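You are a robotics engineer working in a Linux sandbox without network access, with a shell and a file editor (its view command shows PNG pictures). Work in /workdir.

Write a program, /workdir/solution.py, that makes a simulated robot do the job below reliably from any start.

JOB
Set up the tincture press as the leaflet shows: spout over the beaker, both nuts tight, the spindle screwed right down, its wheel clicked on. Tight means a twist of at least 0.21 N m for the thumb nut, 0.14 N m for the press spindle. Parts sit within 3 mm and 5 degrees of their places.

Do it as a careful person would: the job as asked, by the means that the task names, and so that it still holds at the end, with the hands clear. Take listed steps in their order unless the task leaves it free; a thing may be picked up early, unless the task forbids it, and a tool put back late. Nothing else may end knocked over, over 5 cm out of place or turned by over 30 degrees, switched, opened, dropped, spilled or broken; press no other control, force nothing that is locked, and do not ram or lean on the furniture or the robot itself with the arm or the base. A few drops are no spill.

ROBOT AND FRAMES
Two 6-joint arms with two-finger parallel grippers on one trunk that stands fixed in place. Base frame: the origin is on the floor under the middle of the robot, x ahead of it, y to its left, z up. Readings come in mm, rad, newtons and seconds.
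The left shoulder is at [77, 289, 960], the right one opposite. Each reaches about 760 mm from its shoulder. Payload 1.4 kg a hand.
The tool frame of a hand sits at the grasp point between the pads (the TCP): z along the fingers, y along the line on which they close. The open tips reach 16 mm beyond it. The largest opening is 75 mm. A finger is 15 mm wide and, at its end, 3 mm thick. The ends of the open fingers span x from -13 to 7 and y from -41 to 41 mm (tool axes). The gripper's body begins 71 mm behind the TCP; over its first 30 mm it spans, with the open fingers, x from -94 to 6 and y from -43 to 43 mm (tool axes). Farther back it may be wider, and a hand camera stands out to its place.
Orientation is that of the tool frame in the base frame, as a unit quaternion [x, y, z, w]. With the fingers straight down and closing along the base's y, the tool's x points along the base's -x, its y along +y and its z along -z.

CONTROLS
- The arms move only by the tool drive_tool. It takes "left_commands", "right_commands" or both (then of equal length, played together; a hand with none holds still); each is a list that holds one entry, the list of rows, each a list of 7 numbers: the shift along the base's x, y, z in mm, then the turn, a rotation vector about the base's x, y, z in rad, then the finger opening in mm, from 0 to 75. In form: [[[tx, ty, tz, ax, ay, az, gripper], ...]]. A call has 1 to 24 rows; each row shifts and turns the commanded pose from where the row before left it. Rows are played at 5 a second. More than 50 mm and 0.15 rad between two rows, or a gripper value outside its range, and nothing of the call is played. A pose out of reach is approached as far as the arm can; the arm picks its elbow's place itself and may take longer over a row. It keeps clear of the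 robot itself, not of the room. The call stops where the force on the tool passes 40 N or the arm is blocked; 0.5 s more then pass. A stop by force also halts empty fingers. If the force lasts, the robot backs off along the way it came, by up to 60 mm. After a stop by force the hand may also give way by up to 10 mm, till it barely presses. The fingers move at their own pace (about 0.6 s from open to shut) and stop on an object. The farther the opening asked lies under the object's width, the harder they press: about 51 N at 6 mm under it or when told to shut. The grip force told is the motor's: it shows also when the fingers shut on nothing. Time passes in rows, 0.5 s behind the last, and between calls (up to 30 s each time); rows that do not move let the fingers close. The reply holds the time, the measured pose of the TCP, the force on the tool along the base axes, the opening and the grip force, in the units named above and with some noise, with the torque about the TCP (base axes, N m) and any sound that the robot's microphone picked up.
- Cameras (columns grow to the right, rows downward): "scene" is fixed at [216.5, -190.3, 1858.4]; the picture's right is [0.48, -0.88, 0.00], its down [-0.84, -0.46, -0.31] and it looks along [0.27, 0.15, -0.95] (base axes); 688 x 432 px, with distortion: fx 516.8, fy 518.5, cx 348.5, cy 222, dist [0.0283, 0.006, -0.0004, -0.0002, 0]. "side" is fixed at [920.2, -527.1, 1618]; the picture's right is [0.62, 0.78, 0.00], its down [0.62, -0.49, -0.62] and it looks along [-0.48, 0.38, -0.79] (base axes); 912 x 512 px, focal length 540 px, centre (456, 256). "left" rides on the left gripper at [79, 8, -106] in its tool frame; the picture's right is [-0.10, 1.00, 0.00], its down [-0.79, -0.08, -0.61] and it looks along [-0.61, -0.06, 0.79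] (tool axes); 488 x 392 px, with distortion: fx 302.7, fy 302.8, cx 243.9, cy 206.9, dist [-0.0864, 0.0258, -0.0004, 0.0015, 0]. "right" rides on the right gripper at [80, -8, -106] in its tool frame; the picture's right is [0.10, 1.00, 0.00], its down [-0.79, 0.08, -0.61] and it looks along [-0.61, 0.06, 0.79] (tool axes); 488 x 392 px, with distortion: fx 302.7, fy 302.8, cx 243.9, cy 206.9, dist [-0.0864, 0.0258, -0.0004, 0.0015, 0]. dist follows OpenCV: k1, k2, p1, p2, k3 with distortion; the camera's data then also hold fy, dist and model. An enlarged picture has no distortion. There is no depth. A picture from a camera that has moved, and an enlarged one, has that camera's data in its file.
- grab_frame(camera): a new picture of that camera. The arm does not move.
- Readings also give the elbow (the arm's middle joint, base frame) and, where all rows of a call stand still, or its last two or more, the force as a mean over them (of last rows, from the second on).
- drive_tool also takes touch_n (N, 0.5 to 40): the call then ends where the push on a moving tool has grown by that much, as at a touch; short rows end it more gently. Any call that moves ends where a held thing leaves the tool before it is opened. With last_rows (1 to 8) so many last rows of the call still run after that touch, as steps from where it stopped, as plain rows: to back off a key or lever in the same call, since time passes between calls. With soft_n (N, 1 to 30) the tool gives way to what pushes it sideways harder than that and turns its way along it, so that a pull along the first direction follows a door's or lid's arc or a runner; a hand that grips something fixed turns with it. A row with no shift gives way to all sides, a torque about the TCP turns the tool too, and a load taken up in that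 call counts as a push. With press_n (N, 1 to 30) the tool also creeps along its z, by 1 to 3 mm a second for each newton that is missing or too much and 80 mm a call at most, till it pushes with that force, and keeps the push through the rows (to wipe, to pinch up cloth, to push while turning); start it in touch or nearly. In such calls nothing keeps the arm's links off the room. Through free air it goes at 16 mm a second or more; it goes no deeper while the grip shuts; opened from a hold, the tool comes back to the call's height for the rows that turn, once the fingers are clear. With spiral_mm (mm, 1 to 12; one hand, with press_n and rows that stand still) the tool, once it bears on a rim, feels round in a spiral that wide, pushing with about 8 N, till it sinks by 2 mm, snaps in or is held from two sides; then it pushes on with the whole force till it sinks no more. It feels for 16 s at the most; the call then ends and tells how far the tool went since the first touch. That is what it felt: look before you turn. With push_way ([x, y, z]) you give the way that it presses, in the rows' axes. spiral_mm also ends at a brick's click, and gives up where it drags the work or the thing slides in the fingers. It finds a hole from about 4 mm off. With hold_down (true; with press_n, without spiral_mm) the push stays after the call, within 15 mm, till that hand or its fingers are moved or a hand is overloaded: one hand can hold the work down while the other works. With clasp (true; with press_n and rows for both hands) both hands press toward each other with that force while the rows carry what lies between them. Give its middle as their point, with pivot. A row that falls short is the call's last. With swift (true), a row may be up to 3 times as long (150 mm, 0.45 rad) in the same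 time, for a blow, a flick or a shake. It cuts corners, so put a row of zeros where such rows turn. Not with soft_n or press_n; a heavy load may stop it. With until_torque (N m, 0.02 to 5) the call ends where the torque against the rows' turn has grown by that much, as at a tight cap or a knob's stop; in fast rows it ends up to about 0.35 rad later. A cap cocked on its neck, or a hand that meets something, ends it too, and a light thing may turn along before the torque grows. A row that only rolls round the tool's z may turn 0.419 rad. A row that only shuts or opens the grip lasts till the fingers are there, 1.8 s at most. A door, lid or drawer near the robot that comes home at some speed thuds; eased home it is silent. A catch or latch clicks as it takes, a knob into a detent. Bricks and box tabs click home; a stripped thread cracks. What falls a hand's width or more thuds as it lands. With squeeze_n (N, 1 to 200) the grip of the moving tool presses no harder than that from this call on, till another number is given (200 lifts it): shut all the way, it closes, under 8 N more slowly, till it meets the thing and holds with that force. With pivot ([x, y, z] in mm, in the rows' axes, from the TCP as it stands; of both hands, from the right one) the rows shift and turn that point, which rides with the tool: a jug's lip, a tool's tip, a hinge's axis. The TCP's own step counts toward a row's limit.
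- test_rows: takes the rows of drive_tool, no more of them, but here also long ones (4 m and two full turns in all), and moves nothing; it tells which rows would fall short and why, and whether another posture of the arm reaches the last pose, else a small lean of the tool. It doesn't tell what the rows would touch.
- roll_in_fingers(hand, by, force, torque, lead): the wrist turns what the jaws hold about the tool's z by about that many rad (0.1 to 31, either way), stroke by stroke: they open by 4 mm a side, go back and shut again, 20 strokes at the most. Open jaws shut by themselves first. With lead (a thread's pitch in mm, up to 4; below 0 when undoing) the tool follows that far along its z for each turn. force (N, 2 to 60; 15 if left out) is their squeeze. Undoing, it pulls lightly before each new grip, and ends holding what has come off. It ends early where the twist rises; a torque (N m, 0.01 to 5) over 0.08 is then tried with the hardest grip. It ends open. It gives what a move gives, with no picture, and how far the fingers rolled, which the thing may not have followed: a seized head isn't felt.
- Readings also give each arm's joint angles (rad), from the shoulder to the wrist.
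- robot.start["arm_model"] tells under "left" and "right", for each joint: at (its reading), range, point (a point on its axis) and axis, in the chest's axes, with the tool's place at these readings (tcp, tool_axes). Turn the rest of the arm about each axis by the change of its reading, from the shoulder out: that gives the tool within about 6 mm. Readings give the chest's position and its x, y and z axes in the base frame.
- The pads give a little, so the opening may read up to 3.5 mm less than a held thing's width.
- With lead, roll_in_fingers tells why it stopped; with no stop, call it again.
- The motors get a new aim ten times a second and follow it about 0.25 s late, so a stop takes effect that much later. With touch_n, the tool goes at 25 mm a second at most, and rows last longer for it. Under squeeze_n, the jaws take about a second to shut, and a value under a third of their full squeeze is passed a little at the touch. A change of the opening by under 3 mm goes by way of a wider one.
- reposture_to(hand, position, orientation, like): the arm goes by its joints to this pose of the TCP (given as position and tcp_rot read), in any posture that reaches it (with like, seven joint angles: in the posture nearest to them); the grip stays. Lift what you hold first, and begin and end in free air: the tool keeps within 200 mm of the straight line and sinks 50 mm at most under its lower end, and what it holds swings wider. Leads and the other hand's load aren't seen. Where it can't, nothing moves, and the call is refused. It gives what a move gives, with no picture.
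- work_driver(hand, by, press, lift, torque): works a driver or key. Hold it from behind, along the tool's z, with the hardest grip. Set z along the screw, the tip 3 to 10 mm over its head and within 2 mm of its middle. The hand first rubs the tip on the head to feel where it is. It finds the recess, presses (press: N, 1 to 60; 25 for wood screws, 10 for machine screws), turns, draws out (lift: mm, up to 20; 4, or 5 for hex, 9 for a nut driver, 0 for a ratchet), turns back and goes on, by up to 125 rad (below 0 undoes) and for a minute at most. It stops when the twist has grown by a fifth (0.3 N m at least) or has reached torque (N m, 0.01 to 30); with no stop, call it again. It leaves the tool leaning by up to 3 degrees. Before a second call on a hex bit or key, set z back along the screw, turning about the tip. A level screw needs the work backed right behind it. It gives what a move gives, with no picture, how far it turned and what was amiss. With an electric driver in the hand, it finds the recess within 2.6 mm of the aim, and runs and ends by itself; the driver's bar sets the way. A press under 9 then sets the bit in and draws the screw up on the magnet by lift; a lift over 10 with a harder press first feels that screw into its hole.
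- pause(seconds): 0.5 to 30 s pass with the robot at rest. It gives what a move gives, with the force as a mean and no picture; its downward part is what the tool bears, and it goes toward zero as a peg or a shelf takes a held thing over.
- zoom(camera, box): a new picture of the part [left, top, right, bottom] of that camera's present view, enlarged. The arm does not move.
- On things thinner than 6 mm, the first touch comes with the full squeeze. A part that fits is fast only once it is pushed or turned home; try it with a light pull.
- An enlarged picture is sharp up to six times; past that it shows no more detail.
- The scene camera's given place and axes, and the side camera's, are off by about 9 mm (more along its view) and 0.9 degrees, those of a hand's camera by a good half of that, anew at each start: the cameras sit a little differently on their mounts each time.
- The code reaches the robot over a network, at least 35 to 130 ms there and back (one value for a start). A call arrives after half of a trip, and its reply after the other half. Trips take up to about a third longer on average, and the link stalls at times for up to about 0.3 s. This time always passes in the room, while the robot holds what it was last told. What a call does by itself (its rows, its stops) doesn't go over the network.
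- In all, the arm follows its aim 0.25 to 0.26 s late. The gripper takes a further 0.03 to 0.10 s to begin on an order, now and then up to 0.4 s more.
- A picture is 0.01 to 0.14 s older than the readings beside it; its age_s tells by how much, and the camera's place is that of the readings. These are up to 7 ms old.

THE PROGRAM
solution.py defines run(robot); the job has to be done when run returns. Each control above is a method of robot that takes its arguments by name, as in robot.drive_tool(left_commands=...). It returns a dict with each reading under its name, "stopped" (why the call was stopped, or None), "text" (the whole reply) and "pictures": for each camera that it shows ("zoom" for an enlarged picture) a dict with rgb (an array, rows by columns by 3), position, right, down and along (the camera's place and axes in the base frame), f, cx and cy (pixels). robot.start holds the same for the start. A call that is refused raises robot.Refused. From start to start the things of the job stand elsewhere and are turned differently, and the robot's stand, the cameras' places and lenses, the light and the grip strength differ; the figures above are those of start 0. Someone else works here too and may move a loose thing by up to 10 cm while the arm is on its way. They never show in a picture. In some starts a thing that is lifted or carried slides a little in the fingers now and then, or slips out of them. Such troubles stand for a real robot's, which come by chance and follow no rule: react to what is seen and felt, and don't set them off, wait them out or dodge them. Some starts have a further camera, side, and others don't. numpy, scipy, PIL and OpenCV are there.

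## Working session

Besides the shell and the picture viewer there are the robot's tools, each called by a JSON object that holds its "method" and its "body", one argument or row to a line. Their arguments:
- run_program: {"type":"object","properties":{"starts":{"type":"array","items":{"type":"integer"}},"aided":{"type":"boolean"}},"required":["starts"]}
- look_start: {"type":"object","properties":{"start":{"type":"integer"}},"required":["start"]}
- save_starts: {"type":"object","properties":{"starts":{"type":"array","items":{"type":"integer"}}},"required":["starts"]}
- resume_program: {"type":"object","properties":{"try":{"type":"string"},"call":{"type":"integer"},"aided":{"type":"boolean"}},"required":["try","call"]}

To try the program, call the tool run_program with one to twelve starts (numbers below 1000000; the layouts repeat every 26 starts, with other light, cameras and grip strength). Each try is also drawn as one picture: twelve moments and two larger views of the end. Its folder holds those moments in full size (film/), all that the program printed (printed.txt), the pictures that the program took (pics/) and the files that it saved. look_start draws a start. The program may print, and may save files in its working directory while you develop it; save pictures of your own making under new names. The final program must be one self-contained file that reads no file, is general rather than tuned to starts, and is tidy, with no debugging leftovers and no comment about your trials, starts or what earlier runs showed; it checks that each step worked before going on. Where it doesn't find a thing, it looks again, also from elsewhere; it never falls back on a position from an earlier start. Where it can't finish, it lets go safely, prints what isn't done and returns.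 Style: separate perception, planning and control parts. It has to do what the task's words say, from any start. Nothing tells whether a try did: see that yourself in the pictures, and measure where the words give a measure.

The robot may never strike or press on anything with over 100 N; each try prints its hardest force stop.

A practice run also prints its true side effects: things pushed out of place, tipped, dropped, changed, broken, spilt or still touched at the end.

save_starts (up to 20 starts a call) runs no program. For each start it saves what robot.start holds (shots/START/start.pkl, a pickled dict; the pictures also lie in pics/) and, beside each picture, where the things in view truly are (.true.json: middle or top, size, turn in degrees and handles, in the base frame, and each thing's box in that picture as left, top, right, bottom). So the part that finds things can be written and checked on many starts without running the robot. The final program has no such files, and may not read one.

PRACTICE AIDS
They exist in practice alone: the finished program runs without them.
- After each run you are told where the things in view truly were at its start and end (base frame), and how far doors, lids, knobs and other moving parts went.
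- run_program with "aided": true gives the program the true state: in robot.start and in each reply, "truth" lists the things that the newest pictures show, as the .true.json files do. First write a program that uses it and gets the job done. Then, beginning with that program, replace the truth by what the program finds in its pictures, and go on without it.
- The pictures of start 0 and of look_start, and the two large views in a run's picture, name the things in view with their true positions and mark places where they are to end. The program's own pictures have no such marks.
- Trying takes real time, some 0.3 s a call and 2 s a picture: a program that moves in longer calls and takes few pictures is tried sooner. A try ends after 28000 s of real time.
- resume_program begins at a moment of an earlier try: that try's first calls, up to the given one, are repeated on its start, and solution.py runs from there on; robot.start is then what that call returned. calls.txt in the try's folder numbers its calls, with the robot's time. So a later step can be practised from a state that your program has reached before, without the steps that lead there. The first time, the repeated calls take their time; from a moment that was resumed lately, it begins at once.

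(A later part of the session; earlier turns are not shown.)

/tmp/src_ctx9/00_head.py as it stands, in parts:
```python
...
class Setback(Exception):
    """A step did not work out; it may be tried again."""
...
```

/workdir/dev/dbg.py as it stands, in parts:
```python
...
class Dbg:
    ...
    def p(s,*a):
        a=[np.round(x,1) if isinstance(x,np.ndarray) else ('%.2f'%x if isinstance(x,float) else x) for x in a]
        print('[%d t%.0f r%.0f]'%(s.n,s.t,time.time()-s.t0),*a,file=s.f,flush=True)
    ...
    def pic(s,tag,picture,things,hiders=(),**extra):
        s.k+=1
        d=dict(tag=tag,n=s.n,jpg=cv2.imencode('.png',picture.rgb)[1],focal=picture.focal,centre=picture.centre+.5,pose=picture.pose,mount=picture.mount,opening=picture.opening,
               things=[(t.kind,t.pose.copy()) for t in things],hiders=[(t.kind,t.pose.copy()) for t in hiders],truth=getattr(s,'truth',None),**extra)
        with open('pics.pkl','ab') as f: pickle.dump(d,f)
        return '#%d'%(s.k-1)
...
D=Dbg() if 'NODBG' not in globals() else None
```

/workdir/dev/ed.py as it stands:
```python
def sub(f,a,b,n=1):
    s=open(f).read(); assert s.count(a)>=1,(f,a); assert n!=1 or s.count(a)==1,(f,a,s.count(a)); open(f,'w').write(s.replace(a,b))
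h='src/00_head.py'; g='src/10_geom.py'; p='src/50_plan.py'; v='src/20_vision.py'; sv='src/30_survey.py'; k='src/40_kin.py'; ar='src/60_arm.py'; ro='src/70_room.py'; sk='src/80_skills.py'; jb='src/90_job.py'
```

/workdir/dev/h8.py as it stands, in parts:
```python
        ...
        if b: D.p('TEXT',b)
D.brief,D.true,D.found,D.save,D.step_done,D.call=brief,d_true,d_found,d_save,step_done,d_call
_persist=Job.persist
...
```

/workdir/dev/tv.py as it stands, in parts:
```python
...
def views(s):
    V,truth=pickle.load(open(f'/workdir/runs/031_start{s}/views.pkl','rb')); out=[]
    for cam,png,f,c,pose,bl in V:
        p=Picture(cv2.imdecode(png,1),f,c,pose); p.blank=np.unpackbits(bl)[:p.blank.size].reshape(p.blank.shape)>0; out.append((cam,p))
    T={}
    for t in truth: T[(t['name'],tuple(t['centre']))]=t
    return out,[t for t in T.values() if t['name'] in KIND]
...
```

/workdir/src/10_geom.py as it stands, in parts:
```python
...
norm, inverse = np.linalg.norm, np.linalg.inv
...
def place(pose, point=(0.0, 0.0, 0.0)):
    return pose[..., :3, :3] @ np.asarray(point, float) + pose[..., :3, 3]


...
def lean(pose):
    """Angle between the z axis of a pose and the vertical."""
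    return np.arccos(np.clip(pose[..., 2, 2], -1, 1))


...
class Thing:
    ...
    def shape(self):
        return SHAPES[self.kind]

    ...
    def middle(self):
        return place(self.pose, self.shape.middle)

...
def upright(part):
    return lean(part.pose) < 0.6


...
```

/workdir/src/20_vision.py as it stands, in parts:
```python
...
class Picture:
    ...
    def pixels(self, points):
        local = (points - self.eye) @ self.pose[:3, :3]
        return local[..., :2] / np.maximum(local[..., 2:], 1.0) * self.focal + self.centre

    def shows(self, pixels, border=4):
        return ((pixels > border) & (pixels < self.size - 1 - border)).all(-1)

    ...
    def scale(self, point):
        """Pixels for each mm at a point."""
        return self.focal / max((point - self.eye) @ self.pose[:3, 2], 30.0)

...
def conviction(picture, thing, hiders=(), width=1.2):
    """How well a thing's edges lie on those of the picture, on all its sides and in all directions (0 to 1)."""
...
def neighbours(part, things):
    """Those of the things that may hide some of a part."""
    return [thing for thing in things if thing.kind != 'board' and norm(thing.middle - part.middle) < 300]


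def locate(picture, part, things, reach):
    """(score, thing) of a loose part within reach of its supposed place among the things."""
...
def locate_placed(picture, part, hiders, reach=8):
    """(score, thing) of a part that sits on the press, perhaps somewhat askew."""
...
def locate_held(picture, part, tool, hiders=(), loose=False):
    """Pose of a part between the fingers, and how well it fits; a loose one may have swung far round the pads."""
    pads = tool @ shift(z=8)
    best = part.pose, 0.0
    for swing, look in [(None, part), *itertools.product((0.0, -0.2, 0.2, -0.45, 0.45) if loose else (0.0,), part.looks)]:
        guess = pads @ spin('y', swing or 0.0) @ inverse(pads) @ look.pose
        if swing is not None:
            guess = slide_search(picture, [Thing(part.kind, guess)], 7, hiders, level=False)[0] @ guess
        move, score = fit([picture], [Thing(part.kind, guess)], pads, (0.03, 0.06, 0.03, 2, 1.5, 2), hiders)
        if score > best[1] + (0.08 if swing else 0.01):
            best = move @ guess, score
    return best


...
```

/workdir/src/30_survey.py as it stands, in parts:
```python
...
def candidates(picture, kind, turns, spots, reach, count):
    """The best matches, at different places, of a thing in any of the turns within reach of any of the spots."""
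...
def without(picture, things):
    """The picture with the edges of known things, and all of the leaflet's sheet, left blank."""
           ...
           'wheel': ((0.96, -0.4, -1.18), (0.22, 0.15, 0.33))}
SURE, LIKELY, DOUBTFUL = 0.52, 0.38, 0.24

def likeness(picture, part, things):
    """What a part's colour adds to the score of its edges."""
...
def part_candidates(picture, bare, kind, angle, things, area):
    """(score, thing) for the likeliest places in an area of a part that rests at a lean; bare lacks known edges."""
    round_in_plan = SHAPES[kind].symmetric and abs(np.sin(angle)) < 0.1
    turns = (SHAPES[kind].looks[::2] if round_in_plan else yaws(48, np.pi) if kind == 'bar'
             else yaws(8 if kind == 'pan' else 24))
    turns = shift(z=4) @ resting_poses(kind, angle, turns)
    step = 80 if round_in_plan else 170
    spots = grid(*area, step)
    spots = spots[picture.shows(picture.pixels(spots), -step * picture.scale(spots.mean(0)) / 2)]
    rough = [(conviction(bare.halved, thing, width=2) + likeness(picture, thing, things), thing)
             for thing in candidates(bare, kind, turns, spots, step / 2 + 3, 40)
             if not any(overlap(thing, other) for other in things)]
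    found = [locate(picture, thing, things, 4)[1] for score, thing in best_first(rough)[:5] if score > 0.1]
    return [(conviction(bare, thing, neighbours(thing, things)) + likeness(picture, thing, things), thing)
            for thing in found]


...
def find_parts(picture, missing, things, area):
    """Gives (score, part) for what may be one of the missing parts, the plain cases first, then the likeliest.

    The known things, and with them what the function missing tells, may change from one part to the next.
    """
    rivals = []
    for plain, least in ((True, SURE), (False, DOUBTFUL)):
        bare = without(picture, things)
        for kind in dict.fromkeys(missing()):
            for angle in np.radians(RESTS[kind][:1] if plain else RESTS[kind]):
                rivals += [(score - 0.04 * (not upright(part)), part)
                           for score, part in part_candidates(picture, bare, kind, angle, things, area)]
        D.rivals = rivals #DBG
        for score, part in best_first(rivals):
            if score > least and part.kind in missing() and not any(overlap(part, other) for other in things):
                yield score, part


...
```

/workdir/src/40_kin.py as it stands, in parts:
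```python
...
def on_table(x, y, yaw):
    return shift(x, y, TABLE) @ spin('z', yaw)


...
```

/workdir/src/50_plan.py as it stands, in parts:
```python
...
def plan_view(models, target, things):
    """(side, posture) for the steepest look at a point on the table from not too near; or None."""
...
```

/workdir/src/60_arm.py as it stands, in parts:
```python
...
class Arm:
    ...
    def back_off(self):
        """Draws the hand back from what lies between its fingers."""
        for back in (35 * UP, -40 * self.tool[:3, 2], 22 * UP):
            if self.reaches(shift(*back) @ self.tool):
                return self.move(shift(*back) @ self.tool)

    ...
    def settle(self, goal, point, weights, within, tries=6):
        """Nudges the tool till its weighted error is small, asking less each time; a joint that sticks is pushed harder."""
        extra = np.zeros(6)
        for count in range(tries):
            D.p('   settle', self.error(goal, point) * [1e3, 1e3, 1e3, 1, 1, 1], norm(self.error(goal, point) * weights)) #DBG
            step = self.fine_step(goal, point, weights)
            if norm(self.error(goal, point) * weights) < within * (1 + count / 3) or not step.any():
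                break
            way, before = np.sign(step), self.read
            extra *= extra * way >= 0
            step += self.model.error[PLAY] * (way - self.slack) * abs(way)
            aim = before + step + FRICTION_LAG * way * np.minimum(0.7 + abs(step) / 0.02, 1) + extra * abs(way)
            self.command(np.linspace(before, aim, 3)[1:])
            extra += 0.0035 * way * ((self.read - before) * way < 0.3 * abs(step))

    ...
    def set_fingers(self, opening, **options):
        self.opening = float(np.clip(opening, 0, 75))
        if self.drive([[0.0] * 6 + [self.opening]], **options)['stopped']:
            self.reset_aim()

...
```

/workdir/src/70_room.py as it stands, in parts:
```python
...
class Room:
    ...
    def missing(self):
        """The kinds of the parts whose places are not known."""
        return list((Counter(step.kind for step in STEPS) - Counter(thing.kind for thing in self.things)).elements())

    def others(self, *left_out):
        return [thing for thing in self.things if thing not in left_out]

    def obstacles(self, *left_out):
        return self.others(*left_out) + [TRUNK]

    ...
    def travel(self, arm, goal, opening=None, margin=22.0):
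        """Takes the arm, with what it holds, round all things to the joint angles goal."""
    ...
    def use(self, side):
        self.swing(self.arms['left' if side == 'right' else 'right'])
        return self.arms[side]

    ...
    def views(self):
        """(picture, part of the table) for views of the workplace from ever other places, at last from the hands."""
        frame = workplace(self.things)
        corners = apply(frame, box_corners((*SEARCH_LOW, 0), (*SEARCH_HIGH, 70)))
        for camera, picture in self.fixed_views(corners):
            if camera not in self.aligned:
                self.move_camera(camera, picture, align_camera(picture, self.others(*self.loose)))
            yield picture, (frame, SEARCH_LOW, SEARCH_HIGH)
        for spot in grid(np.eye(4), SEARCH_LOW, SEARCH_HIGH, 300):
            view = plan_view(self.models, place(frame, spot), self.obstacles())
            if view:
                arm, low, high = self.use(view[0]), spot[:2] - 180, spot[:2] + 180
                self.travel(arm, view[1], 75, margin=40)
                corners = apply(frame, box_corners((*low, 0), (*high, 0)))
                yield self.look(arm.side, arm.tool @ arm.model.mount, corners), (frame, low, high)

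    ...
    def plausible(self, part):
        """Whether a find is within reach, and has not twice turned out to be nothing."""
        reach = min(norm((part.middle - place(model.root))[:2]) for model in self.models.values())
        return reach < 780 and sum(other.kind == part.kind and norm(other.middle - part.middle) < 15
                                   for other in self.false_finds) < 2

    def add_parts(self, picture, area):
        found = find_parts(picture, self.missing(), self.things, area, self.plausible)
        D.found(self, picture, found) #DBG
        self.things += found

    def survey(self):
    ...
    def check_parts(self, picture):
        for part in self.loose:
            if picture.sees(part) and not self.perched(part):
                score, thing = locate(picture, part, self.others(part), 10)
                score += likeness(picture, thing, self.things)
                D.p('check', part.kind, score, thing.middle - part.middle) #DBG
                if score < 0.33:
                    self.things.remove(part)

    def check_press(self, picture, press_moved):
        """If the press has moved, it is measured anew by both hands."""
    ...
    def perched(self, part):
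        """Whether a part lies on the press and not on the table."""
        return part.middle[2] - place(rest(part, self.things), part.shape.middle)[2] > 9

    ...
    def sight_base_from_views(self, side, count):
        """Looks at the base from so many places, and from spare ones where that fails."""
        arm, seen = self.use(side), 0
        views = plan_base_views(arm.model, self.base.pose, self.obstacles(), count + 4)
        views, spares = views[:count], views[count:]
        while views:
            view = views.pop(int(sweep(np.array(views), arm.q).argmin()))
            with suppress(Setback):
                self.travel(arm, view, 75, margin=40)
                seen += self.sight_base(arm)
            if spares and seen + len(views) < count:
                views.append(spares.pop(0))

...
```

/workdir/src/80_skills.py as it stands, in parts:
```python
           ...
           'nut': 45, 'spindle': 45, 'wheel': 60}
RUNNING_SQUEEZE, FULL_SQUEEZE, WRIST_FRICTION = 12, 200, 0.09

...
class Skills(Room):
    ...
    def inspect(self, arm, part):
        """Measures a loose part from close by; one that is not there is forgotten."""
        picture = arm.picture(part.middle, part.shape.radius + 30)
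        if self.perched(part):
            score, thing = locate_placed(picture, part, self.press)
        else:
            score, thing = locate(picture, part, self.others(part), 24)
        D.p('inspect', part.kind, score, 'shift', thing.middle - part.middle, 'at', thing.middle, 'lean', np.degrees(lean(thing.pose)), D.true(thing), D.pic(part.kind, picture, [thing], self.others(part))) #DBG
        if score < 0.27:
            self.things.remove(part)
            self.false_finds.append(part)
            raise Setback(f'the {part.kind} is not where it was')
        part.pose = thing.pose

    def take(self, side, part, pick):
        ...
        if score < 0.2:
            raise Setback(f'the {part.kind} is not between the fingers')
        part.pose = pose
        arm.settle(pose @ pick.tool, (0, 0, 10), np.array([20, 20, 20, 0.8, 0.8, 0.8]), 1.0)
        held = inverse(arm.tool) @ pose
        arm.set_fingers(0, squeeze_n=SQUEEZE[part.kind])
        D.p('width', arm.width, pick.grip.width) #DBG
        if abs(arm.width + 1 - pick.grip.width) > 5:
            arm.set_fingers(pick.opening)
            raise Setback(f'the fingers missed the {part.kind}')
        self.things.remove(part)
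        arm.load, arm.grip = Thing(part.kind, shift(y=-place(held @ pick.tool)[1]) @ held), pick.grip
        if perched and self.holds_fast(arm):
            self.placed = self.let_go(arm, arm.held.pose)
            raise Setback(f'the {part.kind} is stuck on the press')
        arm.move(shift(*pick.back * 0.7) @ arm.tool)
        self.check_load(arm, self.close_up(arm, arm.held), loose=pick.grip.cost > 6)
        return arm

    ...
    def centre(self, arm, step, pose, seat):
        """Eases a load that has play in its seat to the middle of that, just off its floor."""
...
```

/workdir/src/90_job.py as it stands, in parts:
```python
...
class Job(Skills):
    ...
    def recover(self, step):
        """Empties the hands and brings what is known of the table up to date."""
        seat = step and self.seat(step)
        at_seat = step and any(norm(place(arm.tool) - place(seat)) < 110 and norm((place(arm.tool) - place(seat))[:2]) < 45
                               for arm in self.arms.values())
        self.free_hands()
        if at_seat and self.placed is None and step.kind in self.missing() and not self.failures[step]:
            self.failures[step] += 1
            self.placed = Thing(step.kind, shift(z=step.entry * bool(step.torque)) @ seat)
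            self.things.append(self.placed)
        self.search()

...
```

View /tmp/m.png

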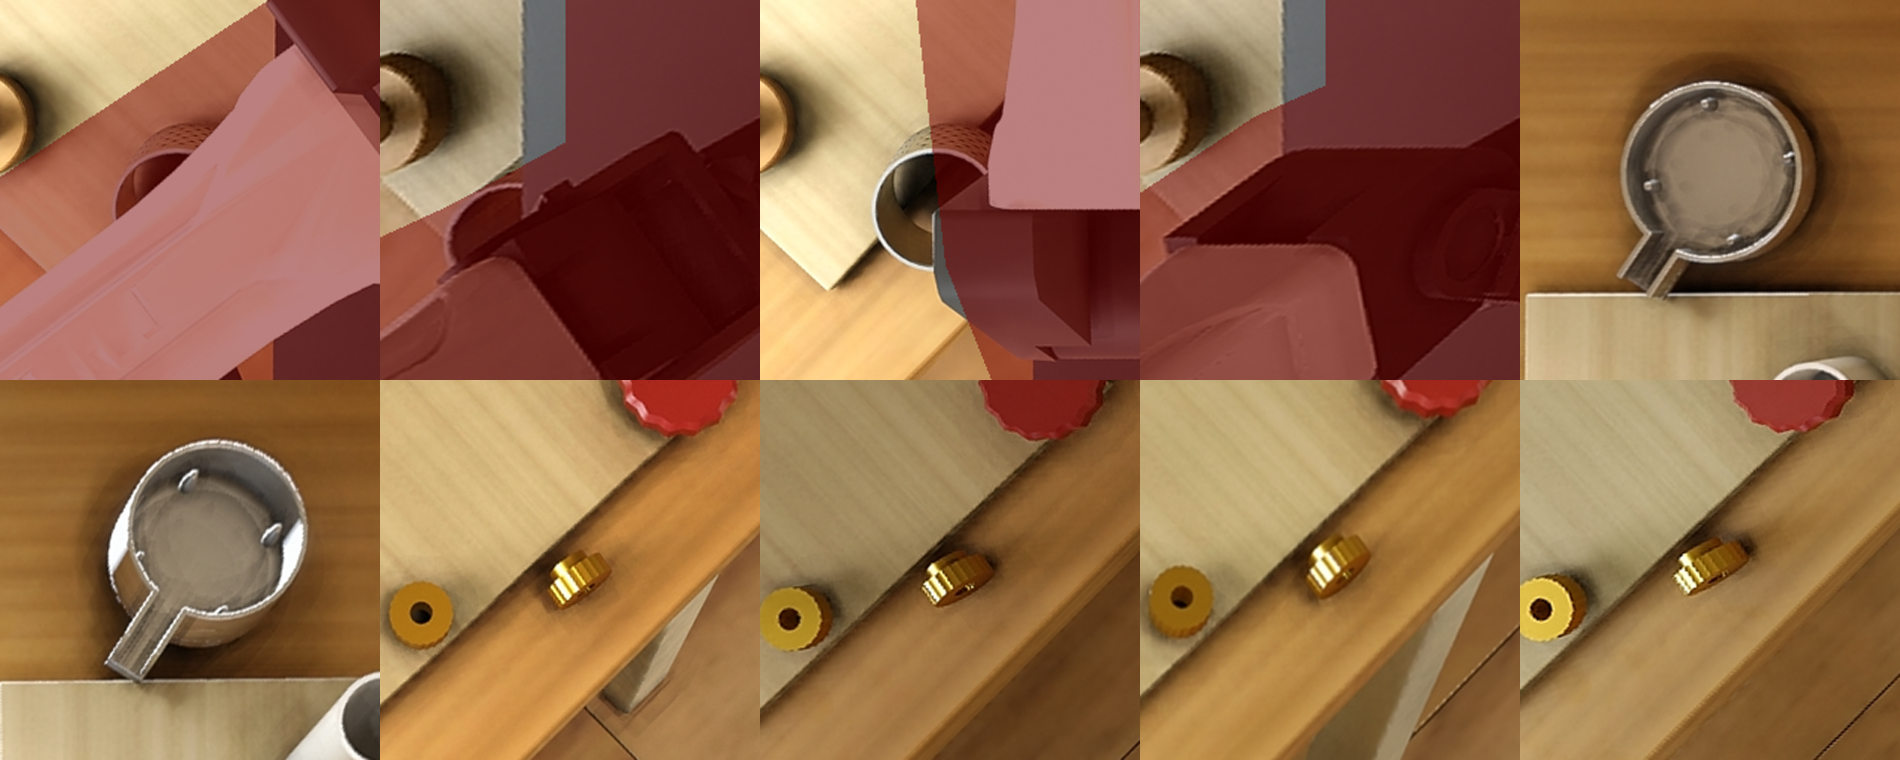

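```bash
cd /workdir; cat > /tmp/e6.py <<'EOF'
exec(open('/workdir/dev/ed.py').read())
sub(sv,"rivals += [(score - 0.04 * (not upright(part)), part)","rivals += [(score - np.interp(lean(part.pose), (0.5, 0.7, 2.0, 3.0), (0, 0.03, 0.03, 0.15)), part)")
sub(sv,"SURE, LIKELY, DOUBTFUL = 0.52, 0.38, 0.24","SURE, LIKELY, DOUBTFUL = 0.5, 0.38, 0.22")
sub(ro,'''        found = find_parts(picture, self.missing(), self.things, area, self.plausible)
        D.found(self, picture, found) #DBG
        self.things += found
''','''        """Notes the missing parts that a picture shows; doubtful ones only if a hand's camera confirms them."""
        doubts = 0
        for score, part in find_parts(picture, self.missing, self.things, area):
            D.p('found', part.kind, score, part.middle, np.degrees(lean(part.pose)), self.plausible(part)) #DBG
            if self.plausible(part) and score > LIKELY and upright(part):
                self.things.append(part)
            elif self.plausible(part) and self.sightings and doubts < 4:
                doubts += 1
                with suppress(Setback):
                    self.look_closer(part)
        D.p('missing', self.missing(), D.pic('top', picture.halved, self.things)) #DBG

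    def look_at(self, point, things):
        """Brings a hand's camera over a point on the table; returns that arm."""
        view = plan_view(self.models, point, things)
        if view is None:
            raise Setback('no hand gets a view of the place')
        arm = self.use(view[0])
        self.travel(arm, view[1], 75, margin=40)
        return arm

    def look_closer(self, find):
        """Notes the part that is at the place of a doubtful find, or else that there is none."""
        picture = self.look_at(find.middle, self.obstacles() + [find]).picture(find.middle, find.shape.radius + 55)
        area = on_table(*find.middle[:2], 0), (-10, -10), (10, 10)
        score, part = next(find_parts(picture, lambda: [find.kind], self.things, area), (0, find))
        D.p('closer', score, part.middle, np.degrees(lean(part.pose)), D.true(part), D.pic('closer', picture, [part])) #DBG
        (self.things if score > DOUBTFUL else self.false_finds).append(part)
''')
sub(ro,'''            view = plan_view(self.models, place(frame, spot), self.obstacles())
            if view:
                arm, low, high = self.use(view[0]), spot[:2] - 180, spot[:2] + 180
                self.travel(arm, view[1], 75, margin=40)
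''','''            with suppress(Setback):
                arm, low, high = self.look_at(place(frame, spot), self.obstacles()), spot[:2] - 180, spot[:2] + 180
''')
sub(ro,'''                score, thing = locate(picture, part, self.others(part), 10)
                score += likeness(picture, thing, self.things)
''','''                thing = locate(picture, part, self.others(part), 10)[1]
                score = conviction(picture, thing, neighbours(part, self.others(part)))
                score += likeness(picture, thing, self.things)
''')
sub(ro,"                if score < 0.33:\n","                if score < (0.3 if upright(part) else 0.17):\n")
sub(ro,'''    def add_parts(self, picture, area):''','''    def forget(self, part):
        self.things.remove(part)
        self.false_finds.append(part)

    def add_parts(self, picture, area):''')
sub(sk,'''        if self.perched(part):
            score, thing = locate_placed(picture, part, self.press)
        else:
            score, thing = locate(picture, part, self.others(part), 24)
''','''        if self.perched(part):
            thing = locate_placed(picture, part, self.press)[1]
        else:
            thing = locate(picture, part, self.others(part), 24)[1]
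        score = conviction(picture, thing, neighbours(part, self.others(part)))
''')
sub(sk,'''        if score < 0.27:
            self.things.remove(part)
            self.false_finds.append(part)
''','''        if score < (0.33 if part.kind in SHARP_EDGED else 0.19):
            self.forget(part)
''')
sub(sk,"RUNNING_SQUEEZE, FULL","SHARP_EDGED = 'beaker', 'basket', 'ram', 'sleeve', 'bar'\nRUNNING_SQUEEZE, FULL")
sub(sk,'''            arm.set_fingers(pick.opening)
            raise Setback(f'the fingers missed the {part.kind}')
''','''            arm.set_fingers(pick.opening)
            arm.back_off()
            if not perched:
                self.forget(part)
            raise Setback(f'the fingers missed the {part.kind}')
''')
sub(jb,'''            self.things.remove(part)
            self.false_finds.append(part)
''','''            self.forget(part)
''')
sub(sv,'''    spots = spots[picture.shows(picture.pixels(spots), -step * picture.scale(spots.mean(0)) / 2)]
''','''    spots = spots[picture.shows(picture.pixels(spots), -step * picture.scale(spots.mean(0)) / 2)]
    reach = min(step, *np.subtract(area[2], area[1])) / 2 + 3
''')
sub(sv,"candidates(bare, kind, turns, spots, step / 2 + 3, 40)","candidates(bare, kind, turns, spots, reach, 40)")
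sub(ro,"(-10, -10), (10, 10)","(-25, -25), (25, 25)")
EOF
python3 /tmp/e6.py; sed -i '/^def d_found/,+1d; s/D.brief,D.true,D.found,D.save,D.step_done,D.call=brief,d_true,d_found,d_save,step_done,d_call/D.brief,D.true,D.save,D.step_done,D.call=brief,d_true,d_save,step_done,d_call/' dev/h8.py; python3 dev/build.py dev/hcommon.py dev/h8.py; python3 dev/lint.py; sed -n '/def views/,/def move_camera/p' src/70_room.py
```

```text
2977 lines
unused MM
long 723 for swing, look in [(None, part), *itertools.produ
long 1943 """Nudges the tool till its weighted error is smal
long 2719 at_seat = step and any(norm(place(arm.tool) - plac
    def views(self):
        """(picture, part of the table) for views of the workplace from ever other places, at last from the hands."""
        frame = workplace(self.things)
        corners = apply(frame, box_corners((*SEARCH_LOW, 0), (*SEARCH_HIGH, 70)))
        for camera, picture in self.fixed_views(corners):
            if camera not in self.aligned:
                self.move_camera(camera, picture, align_camera(picture, self.others(*self.loose)))
            yield picture, (frame, SEARCH_LOW, SEARCH_HIGH)
        for spot in grid(np.eye(4), SEARCH_LOW, SEARCH_HIGH, 300):
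            with suppress(Setback):
                arm, low, high = self.look_at(place(frame, spot), self.obstacles()), spot[:2] - 180, spot[:2] + 180
                corners = apply(frame, box_corners((*low, 0), (*high, 0)))
                yield self.look(arm.side, arm.tool @ arm.model.mount, corners), (frame, low, high)

    def move_camera(self, camera, picture, move):
```

```bash
cd /workdir; cat > /tmp/e7.py <<'EOF'
exec(open('/workdir/dev/ed.py').read())
sub(sv,'''    rivals = []
    for plain, least in ((True, SURE), (False, DOUBTFUL)):
        bare = without(picture, things)
''','''    for plain, least in ((True, SURE), (False, DOUBTFUL)):
        bare, rivals = without(picture, things), []
''')
sub(v,'''    best = part.pose, 0.0
    for swing, look in [(None, part), *itertools.product((0.0, -0.2, 0.2, -0.45, 0.45) if loose else (0.0,), part.looks)]:
''','''    best, swings = (part.pose, 0.0), (0.0, -0.2, 0.2, -0.45, 0.45) if loose else (0.0,)
    for swing, look in [(None, part), *itertools.product(swings, part.looks)]:
''')
sub(ar,"Nudges the tool till its weighted error is small, asking less each time; a joint that sticks is pushed harder.","Nudges the tool till its weighted error is small, asking less each time; sticking joints are pushed more.")
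sub(jb,'''        at_seat = step and any(norm(place(arm.tool) - place(seat)) < 110 and norm((place(arm.tool) - place(seat))[:2]) < 45
                               for arm in self.arms.values())
''','''        at_seat = step and any(norm(away) < 110 and norm(away[:2]) < 45
                               for away in (place(arm.tool) - place(seat) for arm in self.arms.values()))
''')
EOF
python3 /tmp/e7.py; python3 dev/build.py dev/hcommon.py dev/h8.py; python3 dev/lint.py
```

```text
2976 lines
unused MM
```

{"method": "run_program", "body": {
  "starts": [26,36,37,31,39,27,40,41],
  "aided": true
}}

```text
start 26: the program did not end by itself; ended at 11 s after 13 calls; force stops 0; side effects: none; picture: runs/032_start26/film.png
truly, at the start (base frame, mm): press base middle [539.0, -7.0, 834.0], turned -81.0 degrees; porcelain beaker middle [294.0, 305.0, 769.0], turned 46.0 degrees; little strainer middle [571.0, 294.0, 759.0], turned -75.0 degrees; drip pan middle [574.0, 420.0, 759.0], turned 69.0 degrees; punched basket middle [393.0, 8.0, 768.0], turned -167.0 degrees; herb pouch middle [307.0, 40.0, 762.0], turned -19.0 degrees; wooden ram middle [460.0, 193.0, 765.0], turned 66.0 degrees; spacer sleeve middle [559.0, -184.0, 769.0], turned -33.0 degrees; spacer sleeve middle [318.0, -116.0, 769.0], turned 149.0 degrees; cross bar middle [517.0, -487.0, 750.0], turned 1.0 degrees; thumb nut middle [437.0, -191.0, 748.0], turned -14.0 degrees; thumb nut middle [275.0, -275.0, 748.0], turned 96.0 degrees; press spindle middle [513.0, -366.0, 781.0], turned 101.0 degrees; hand wheel middle [344.0, -336.0, 760.0], turned -17.0 degrees; screw parts board middle [465.0, -345.0, 756.0], turned -90.0 degrees; basket parts board middle [444.0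, 309.0, 752.0], turned -90.0 degrees
truly, at the end (base frame, mm): press base middle [539.0, -7.0, 834.0], turned -81.0 degrees; porcelain beaker middle [294.0, 305.0, 769.0], turned 46.0 degrees; little strainer middle [571.0, 294.0, 759.0], turned -75.0 degrees; drip pan middle [574.0, 420.0, 759.0], turned 69.0 degrees; punched basket middle [393.0, 8.0, 768.0], turned -167.0 degrees; herb pouch middle [307.0, 40.0, 762.0], turned -19.0 degrees; wooden ram middle [460.0, 193.0, 765.0], turned 66.0 degrees; spacer sleeve middle [559.0, -184.0, 769.0], turned -33.0 degrees; spacer sleeve middle [318.0, -116.0, 769.0], turned 149.0 degrees; cross bar middle [517.0, -487.0, 750.0], turned 1.0 degrees; thumb nut middle [437.0, -191.0, 748.0], turned -14.0 degrees; thumb nut middle [275.0, -275.0, 748.0], turned 96.0 degrees; press spindle middle [513.0, -366.0, 781.0], turned 101.0 degrees; hand wheel middle [344.0, -336.0, 760.0], turned -17.0 degrees

start 36: the program ran to its end; ended at 1525 s after 771 calls; force stops 0; side effects: none; picture: runs/032_start36/film.png
truly, at the start (base frame, mm): press base middle [370.0, 406.0, 834.0], turned -146.0 degrees; porcelain beaker middle [220.0, 484.0, 769.0], turned 16.0 degrees; little strainer middle [294.0, 545.0, 755.0], turned 53.0 degrees; drip pan middle [152.0, 732.0, 759.0], turned 131.0 degrees; punched basket middle [2.0, 496.0, 774.0], turned -63.0 degrees; herb pouch middle [228.0, 626.0, 770.0], turned 15.0 degrees; wooden ram middle [34.0, 600.0, 765.0], turned 145.0 degrees; spacer sleeve middle [672.0, 259.0, 777.0], turned 39.0 degrees; spacer sleeve middle [718.0, 241.0, 777.0], turned -85.0 degrees; cross bar middle [574.0, 145.0, 758.0], turned -83.0 degrees; thumb nut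 middle [418.0, 126.0, 756.0], turned -100.0 degrees; thumb nut middle [438.0, 53.0, 754.0], turned -55.0 degrees; press spindle middle [746.0, 161.0, 773.0], turned -155.0 degrees; hand wheel middle [529.0, 7.0, 760.0], turned -113.0 degrees; tincture press leaflet middle [573.0, 582.0, 873.0], turned -46.0 degrees; basket parts board middle [153.0, 593.0, 752.0], turned -42.0 degrees
truly, at the end (base frame, mm): press base middle [370.0, 406.0, 834.0], turned -146.0 degrees; porcelain beaker middle [348.0, 437.0, 775.0], turned 79.0 degrees; little strainer middle [348.0, 438.0, 793.0], turned -42.0 degrees; drip pan middle [380.0, 390.0, 822.0], turned -146.0 degrees; punched basket middle [387.0, 379.0, 848.0], turned 153.0 degrees; herb pouch middle [389.0, 379.0, 842.0], turned -33.0 degrees; wooden ram middle [387.0, 379.0, 881.0], turned 75.0 degrees; spacer sleeve middle [333.0, 343.0, 873.0], turned 73.0 degrees; spacer sleeve middle [442.0, 417.0, 873.0], turned -36.0 degrees; cross bar middle [388.0, 380.0, 912.0], turned 34.0 degrees; thumb nut middle [333.0, 343.0, 926.0], turned 11.0 degrees; thumb nut middle [438.0, 53.0, 754.0], turned -55.0 degrees; press spindle middle [746.0, 161.0, 773.0], turned -155.0 degrees; hand wheel middle [529.0, 7.0, 760.0], turned -113.0 degrees; basket parts board middle [153.0, 593.0, 752.0], turned -42.0 degrees
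Giving up: the nut is not in sight.
Not done: second nut tight, spindle screwed down, wheel clicked on
771 1525 3675

start 37: the program ran to its end; ended at 1568 s after 836 calls; force stops 0; side effects: none; picture: runs/032_start37/film.png
truly, at the start (base frame, mm): press base middle [465.0, -38.0, 834.0], turned -98.0 degrees; porcelain beaker middle [272.0, -10.0, 761.0], turned 177.0 degrees; little strainer middle [333.0, -116.0, 751.0], turned -7.0 degrees; drip pan middle [574.0, 365.0, 759.0], turned 115.0 degrees; punched basket middle [244.0, 313.0, 774.0], turned -99.0 degrees; herb pouch middle [451.0, 436.0, 762.0], turned 94.0 degrees; wooden ram middle [550.0, 166.0, 765.0], turned -54.0 degrees; spacer sleeve middle [492.0, -332.0, 777.0], turned -111.0 degrees; spacer sleeve middle [251.0, -129.0, 769.0], turned 73.0 degrees; cross bar middle [629.0, -409.0, 750.0], turned 85.0 degrees; thumb nut middle [287.0, -258.0, 756.0], turned 140.0 degrees; thumb nut middle [266.0, -362.0, 756.0], turned 86.0 degrees; press spindle middle [448.0, -391.0, 781.0], turned 47.0 degrees; hand wheel middle [415.0, -462.0, 760.0], turned -71.0 degrees; basket parts board middle [415.0, 265.0, 752.0], turned -90.0 degrees; screw parts board middle [415.0, -345.0, 756.0], turned -90.0 degrees
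truly, at the end (base frame, mm): press base middle [376.0, -64.0, 834.0], turned -50.0 degrees; porcelain beaker middle [347.0, -88.0, 775.0], turned -174.0 degrees; little strainer middle [345.0, -89.0, 793.0], turned 2.0 degrees; drip pan middle [391.0, -51.0, 822.0], turned -49.0 degrees; punched basket middle [399.0, -44.0, 848.0], turned 104.0 degrees; herb pouch middle [399.0, -41.0, 842.0], turned -153.0 degrees; wooden ram middle [399.0, -44.0, 881.0], turned -89.0 degrees; spacer sleeve middle [358.0, 7.0, 873.0], turned -75.0 degrees; spacer sleeve middle [442.0, -94.0, 873.0], turned 23.0 degrees; cross bar middle [401.0, -44.0, 912.0], turned -50.0 degrees; thumb nut middle [442.0, -94.0, 926.0], turned 178.0 degrees; thumb nut middle [358.0, 7.0, 926.0], turned -103.0 degrees; press spindle middle [401.0, -44.0, 932.0], turned 162.0 degrees; hand wheel middle [401.0, -44.0, 967.0], turned -24.0 degrees
The press is set up.
836 1568 3668

start 31: the program ran to its end; ended at 1252 s after 647 calls; force stops 0; side effects: none; picture: runs/032_start31/film.png
truly, at the start (base frame, mm): press base middle [569.0, -74.0, 834.0], turned -147.0 degrees; porcelain beaker middle [369.0, 9.0, 761.0], turned 161.0 degrees; little strainer middle [381.0, -77.0, 751.0], turned -116.0 degrees; drip pan middle [704.0, 400.0, 751.0], turned 5.0 degrees; punched basket middle [417.0, 320.0, 776.0], turned -91.0 degrees; herb pouch middle [512.0, 317.0, 770.0], turned 2.0 degrees; wooden ram middle [548.0, 148.0, 765.0], turned 100.0 degrees; spacer sleeve middle [497.0, -555.0, 769.0], turned 135.0 degrees; spacer sleeve middle [721.0, -301.0, 777.0], turned 49.0 degrees; cross bar middle [519.0, -312.0, 758.0], turned 83.0 degrees; thumb nut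 middle [375.0, -328.0, 748.0], turned -69.0 degrees; thumb nut middle [453.0, -362.0, 756.0], turned -23.0 degrees; press spindle middle [605.0, -529.0, 773.0], turned -157.0 degrees; hand wheel middle [427.0, -513.0, 760.0], turned 123.0 degrees; basket parts board middle [547.0, 221.0, 752.0], turned -91.0 degrees; screw parts board middle [565.0, -395.0, 756.0], turned -90.0 degrees
truly, at the end (base frame, mm): press base middle [430.0, -102.0, 834.0], turned 174.0 degrees; porcelain beaker middle [434.0, -64.0, 775.0], turned 164.0 degrees; little strainer middle [434.0, -64.0, 793.0], turned -2.0 degrees; drip pan middle [429.0, -121.0, 822.0], turned 171.0 degrees; punched basket middle [428.0, -134.0, 848.0], turned -140.0 degrees; herb pouch middle [427.0, -134.0, 842.0], turned -34.0 degrees; wooden ram middle [548.0, 148.0, 765.0], turned 100.0 degrees; spacer sleeve middle [497.0, -555.0, 769.0], turned 135.0 degrees; spacer sleeve middle [721.0, -301.0, 777.0], turned 49.0 degrees; cross bar middle [520.0, -364.0, 758.0], turned -91.0 degrees; thumb nut middle [375.0, -328.0, 748.0], turned -69.0 degrees; thumb nut middle [453.0, -362.0, 756.0], turned -23.0 degrees; press spindle middle [605.0, -529.0, 773.0], turned -157.0 degrees; hand wheel middle [427.0, -513.0, 760.0], turned 123.0 degrees
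Giving up: the pouch is not in sight.
Not done: pouch in the basket, ram on the pouch, first sleeve on its post, second sleeve on its post, bar on the posts, first nut tight, second nut tight, spindle screwed down, wheel clicked on
647 1252 2771

start 39: the program ran to its end; ended at 2158 s after 1111 calls; force stops 0; side effects: none; picture: runs/032_start39/film.png
truly, at the start (base frame, mm): press base middle [479.0, 35.0, 834.0], turned 176.0 degrees; porcelain beaker middle [530.0, 347.0, 769.0], turned 1.0 degrees; little strainer middle [301.0, 237.0, 755.0], turned -180.0 degrees; drip pan middle [629.0, 412.0, 752.0], turned -124.0 degrees; punched basket middle [427.0, 187.0, 768.0], turned 60.0 degrees; herb pouch middle [462.0, 493.0, 770.0], turned -179.0 degrees; wooden ram middle [322.0, 109.0, 757.0], turned 2.0 degrees; spacer sleeve middle [291.0, -249.0, 777.0], turned 131.0 degrees; spacer sleeve middle [569.0, -116.0, 749.0], turned -4.0 degrees; cross bar middle [428.0, -85.0, 750.0], turned -7.0 degrees; thumb nut middle [245.0, -49.0, 748.0], turned 142.0 degrees; thumb nut middle [335.0, -192.0, 756.0], turned 81.0 degrees; press spindle middle [515.0, -301.0, 781.0], turned 77.0 degrees; hand wheel middle [259.0, -352.0, 760.0], turned -30.0 degrees; screw parts board middle [414.0, -264.0, 756.0], turned -94.0 degrees; basket parts board middle [422.0, 376.0, 752.0], turned -90.0 degrees
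truly, at the end (base frame, mm): press base middle [365.0, 52.0, 834.0], turned -123.0 degrees; porcelain beaker middle [332.0, 74.0, 775.0], turned -31.0 degrees; little strainer middle [331.0, 73.0, 793.0], turned -120.0 degrees; drip pan middle [380.0, 42.0, 822.0], turned -123.0 degrees; punched basket middle [390.0, 35.0, 848.0], turned -48.0 degrees; herb pouch middle [389.0, 35.0, 842.0], turned 29.0 degrees; wooden ram middle [390.0, 35.0, 881.0], turned -118.0 degrees; spacer sleeve middle [355.0, -20.0, 873.0], turned 113.0 degrees; spacer sleeve middle [427.0, 90.0, 873.0], turned -161.0 degrees; cross bar middle [391.0, 35.0, 912.0], turned 56.0 degrees; thumb nut middle [355.0, -20.0, 926.0], turned -177.0 degrees; thumb nut middle [427.0, 91.0, 926.0], turned 178.0 degrees; press spindle middle [391.0, 35.0, 932.0], turned -177.0 degrees; hand wheel middle [391.0, 35.0, 967.0], turned -124.0 degrees
The press is set up.
1111 2158 4899

start 27: the program ran to its end; ended at 1314 s after 743 calls; force stops 0; side effects: none; picture: runs/032_start27/film.png
truly, at the start (base frame, mm): press base middle [314.0, 43.0, 834.0], turned -83.0 degrees; porcelain beaker middle [360.0, 198.0, 769.0], turned -25.0 degrees; little strainer middle [293.0, -99.0, 751.0], turned -165.0 degrees; drip pan middle [497.0, 83.0, 751.0], turned -68.0 degrees; punched basket middle [300.0, 411.0, 776.0], turned -38.0 degrees; herb pouch middle [661.0, 271.0, 762.0], turned 147.0 degrees; wooden ram middle [440.0, 228.0, 765.0], turned -147.0 degrees; spacer sleeve middle [525.0, -300.0, 777.0], turned 72.0 degrees; spacer sleeve middle [454.0, -437.0, 769.0], turned 147.0 degrees; cross bar middle [468.0, -112.0, 750.0], turned -2.0 degrees; thumb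 nut middle [266.0, -217.0, 756.0], turned -41.0 degrees; thumb nut middle [368.0, -283.0, 756.0], turned 99.0 degrees; press spindle middle [547.0, -416.0, 781.0], turned 165.0 degrees; hand wheel middle [257.0, -351.0, 760.0], turned -80.0 degrees; basket parts board middle [421.0, 321.0, 752.0], turned -90.0 degrees; screw parts board middle [411.0, -290.0, 756.0], turned -91.0 degrees
truly, at the end (base frame, mm): press base middle [314.0, 43.0, 834.0], turned -83.0 degrees; porcelain beaker middle [276.0, 38.0, 775.0], turned -108.0 degrees; little strainer middle [276.0, 38.0, 793.0], turned 126.0 degrees; drip pan middle [333.0, 45.0, 822.0], turned -84.0 degrees; punched basket middle [345.0, 46.0, 848.0], turned -152.0 degrees; herb pouch middle [346.0, 44.0, 842.0], turned 109.0 degrees; wooden ram middle [345.0, 45.0, 881.0], turned -171.0 degrees; spacer sleeve middle [352.0, -19.0, 873.0], turned 168.0 degrees; spacer sleeve middle [337.0, 112.0, 873.0], turned -149.0 degrees; cross bar middle [345.0, 46.0, 912.0], turned 97.0 degrees; thumb nut middle [352.0, -19.0, 926.0], turned 23.0 degrees; thumb nut middle [337.0, 112.0, 926.0], turned -160.0 degrees; press spindle middle [345.0, 46.0, 932.0], turned -28.0 degrees; hand wheel middle [345.0, 46.0, 967.0], turned -161.0 degrees
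The press is set up.
743 1314 3480

start 40: the program ran to its end; ended at 1347 s after 750 calls; force stops 0; side effects: none; picture: runs/032_start40/film.png
truly, at the start (base frame, mm): press base middle [358.0, 46.0, 834.0], turned -178.0 degrees; porcelain beaker middle [377.0, 254.0, 767.0], turned -121.0 degrees; little strainer middle [530.0, 252.0, 751.0], turned -31.0 degrees; drip pan middle [718.0, 384.0, 751.0], turned 172.0 degrees; punched basket middle [266.0, 464.0, 776.0], turned -102.0 degrees; herb pouch middle [383.0, 485.0, 770.0], turned 7.0 degrees; wooden ram middle [532.0, 344.0, 765.0], turned -155.0 degrees; spacer sleeve middle [309.0, -283.0, 777.0], turned -86.0 degrees; spacer sleeve middle [659.0, -311.0, 769.0], turned -155.0 degrees; cross bar middle [437.0, -116.0, 755.0], turned 2.0 degrees; thumb nut middle [381.0, -221.0, 756.0], turned -83.0 degrees; thumb nut middle [241.0, -270.0, 756.0], turned 177.0 degrees; press spindle middle [475.0, -350.0, 781.0], turned -129.0 degrees; hand wheel middle [321.0, -356.0, 760.0], turned 108.0 degrees; screw parts board middle [400.0, -256.0, 756.0], turned -95.0 degrees; basket parts board middle [410.0, 389.0, 752.0], turned -87.0 degrees
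truly, at the end (base frame, mm): press base middle [358.0, 46.0, 834.0], turned -178.0 degrees; porcelain beaker middle [356.0, 85.0, 775.0], turned 14.0 degrees; little strainer middle [356.0, 84.0, 793.0], turned 69.0 degrees; drip pan middle [358.0, 27.0, 822.0], turned -178.0 degrees; punched basket middle [360.0, 15.0, 848.0], turned -145.0 degrees; herb pouch middle [359.0, 13.0, 842.0], turned -10.0 degrees; wooden ram middle [360.0, 15.0, 881.0], turned 56.0 degrees; spacer sleeve middle [294.0, 13.0, 873.0], turned 98.0 degrees; spacer sleeve middle [425.0, 17.0, 873.0], turned -112.0 degrees; cross bar middle [359.0, 15.0, 912.0], turned 2.0 degrees; thumb nut middle [293.0, 13.0, 926.0], turned 30.0 degrees; thumb nut middle [425.0, 17.0, 926.0], turned -80.0 degrees; press spindle middle [359.0, 15.0, 932.0], turned -25.0 degrees; hand wheel middle [359.0, 15.0, 967.0], turned 156.0 degrees
The press is set up.
750 1347 3610

start 41: the program ran to its end; ended at 1279 s after 724 calls; force stops 0; side effects: none; picture: runs/032_start41/film.png
truly, at the start (base frame, mm): press base middle [389.0, -53.0, 834.0], turned 17.0 degrees; porcelain beaker middle [315.0, 132.0, 761.0], turned -176.0 degrees; little strainer middle [576.0, 471.0, 751.0], turned -84.0 degrees; drip pan middle [441.0, 290.0, 759.0], turned -165.0 degrees; punched basket middle [549.0, 284.0, 776.0], turned -136.0 degrees; herb pouch middle [421.0, 141.0, 762.0], turned 8.0 degrees; wooden ram middle [293.0, 235.0, 762.0], turned 146.0 degrees; spacer sleeve middle [580.0, -103.0, 769.0], turned -67.0 degrees; spacer sleeve middle [617.0, -231.0, 777.0], turned 85.0 degrees; cross bar middle [574.0, 77.0, 750.0], turned 82.0 degrees; thumb nut middle [314.0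, -207.0, 756.0], turned 57.0 degrees; thumb nut middle [295.0, -316.0, 749.0], turned 119.0 degrees; press spindle middle [597.0, -331.0, 781.0], turned -37.0 degrees; hand wheel middle [319.0, -389.0, 760.0], turned 126.0 degrees; basket parts board middle [465.0, 315.0, 752.0], turned -90.0 degrees; screw parts board middle [465.0, -295.0, 756.0], turned -90.0 degrees
truly, at the end (base frame, mm): press base middle [389.0, -52.0, 834.0], turned 17.0 degrees; porcelain beaker middle [400.0, -89.0, 775.0], turned 176.0 degrees; little strainer middle [401.0, -88.0, 793.0], turned 174.0 degrees; drip pan middle [382.0, -34.0, 822.0], turned 18.0 degrees; punched basket middle [378.0, -21.0, 848.0], turned -26.0 degrees; herb pouch middle [379.0, -20.0, 842.0], turned -116.0 degrees; wooden ram middle [378.0, -21.0, 881.0], turned -103.0 degrees; spacer sleeve middle [442.0, -3.0, 873.0], turned -65.0 degrees; spacer sleeve middle [316.0, -42.0, 873.0], turned 125.0 degrees; cross bar middle [379.0, -22.0, 912.0], turned -163.0 degrees; thumb nut middle [442.0, -3.0, 926.0], turned 100.0 degrees; thumb nut middle [316.0, -42.0, 926.0], turned -121.0 degrees; press spindle middle [379.0, -22.0, 932.0], turned 51.0 degrees; hand wheel middle [379.0, -22.0, 967.0], turned 146.0 degrees
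The press is set up.
724 1279 3349
```

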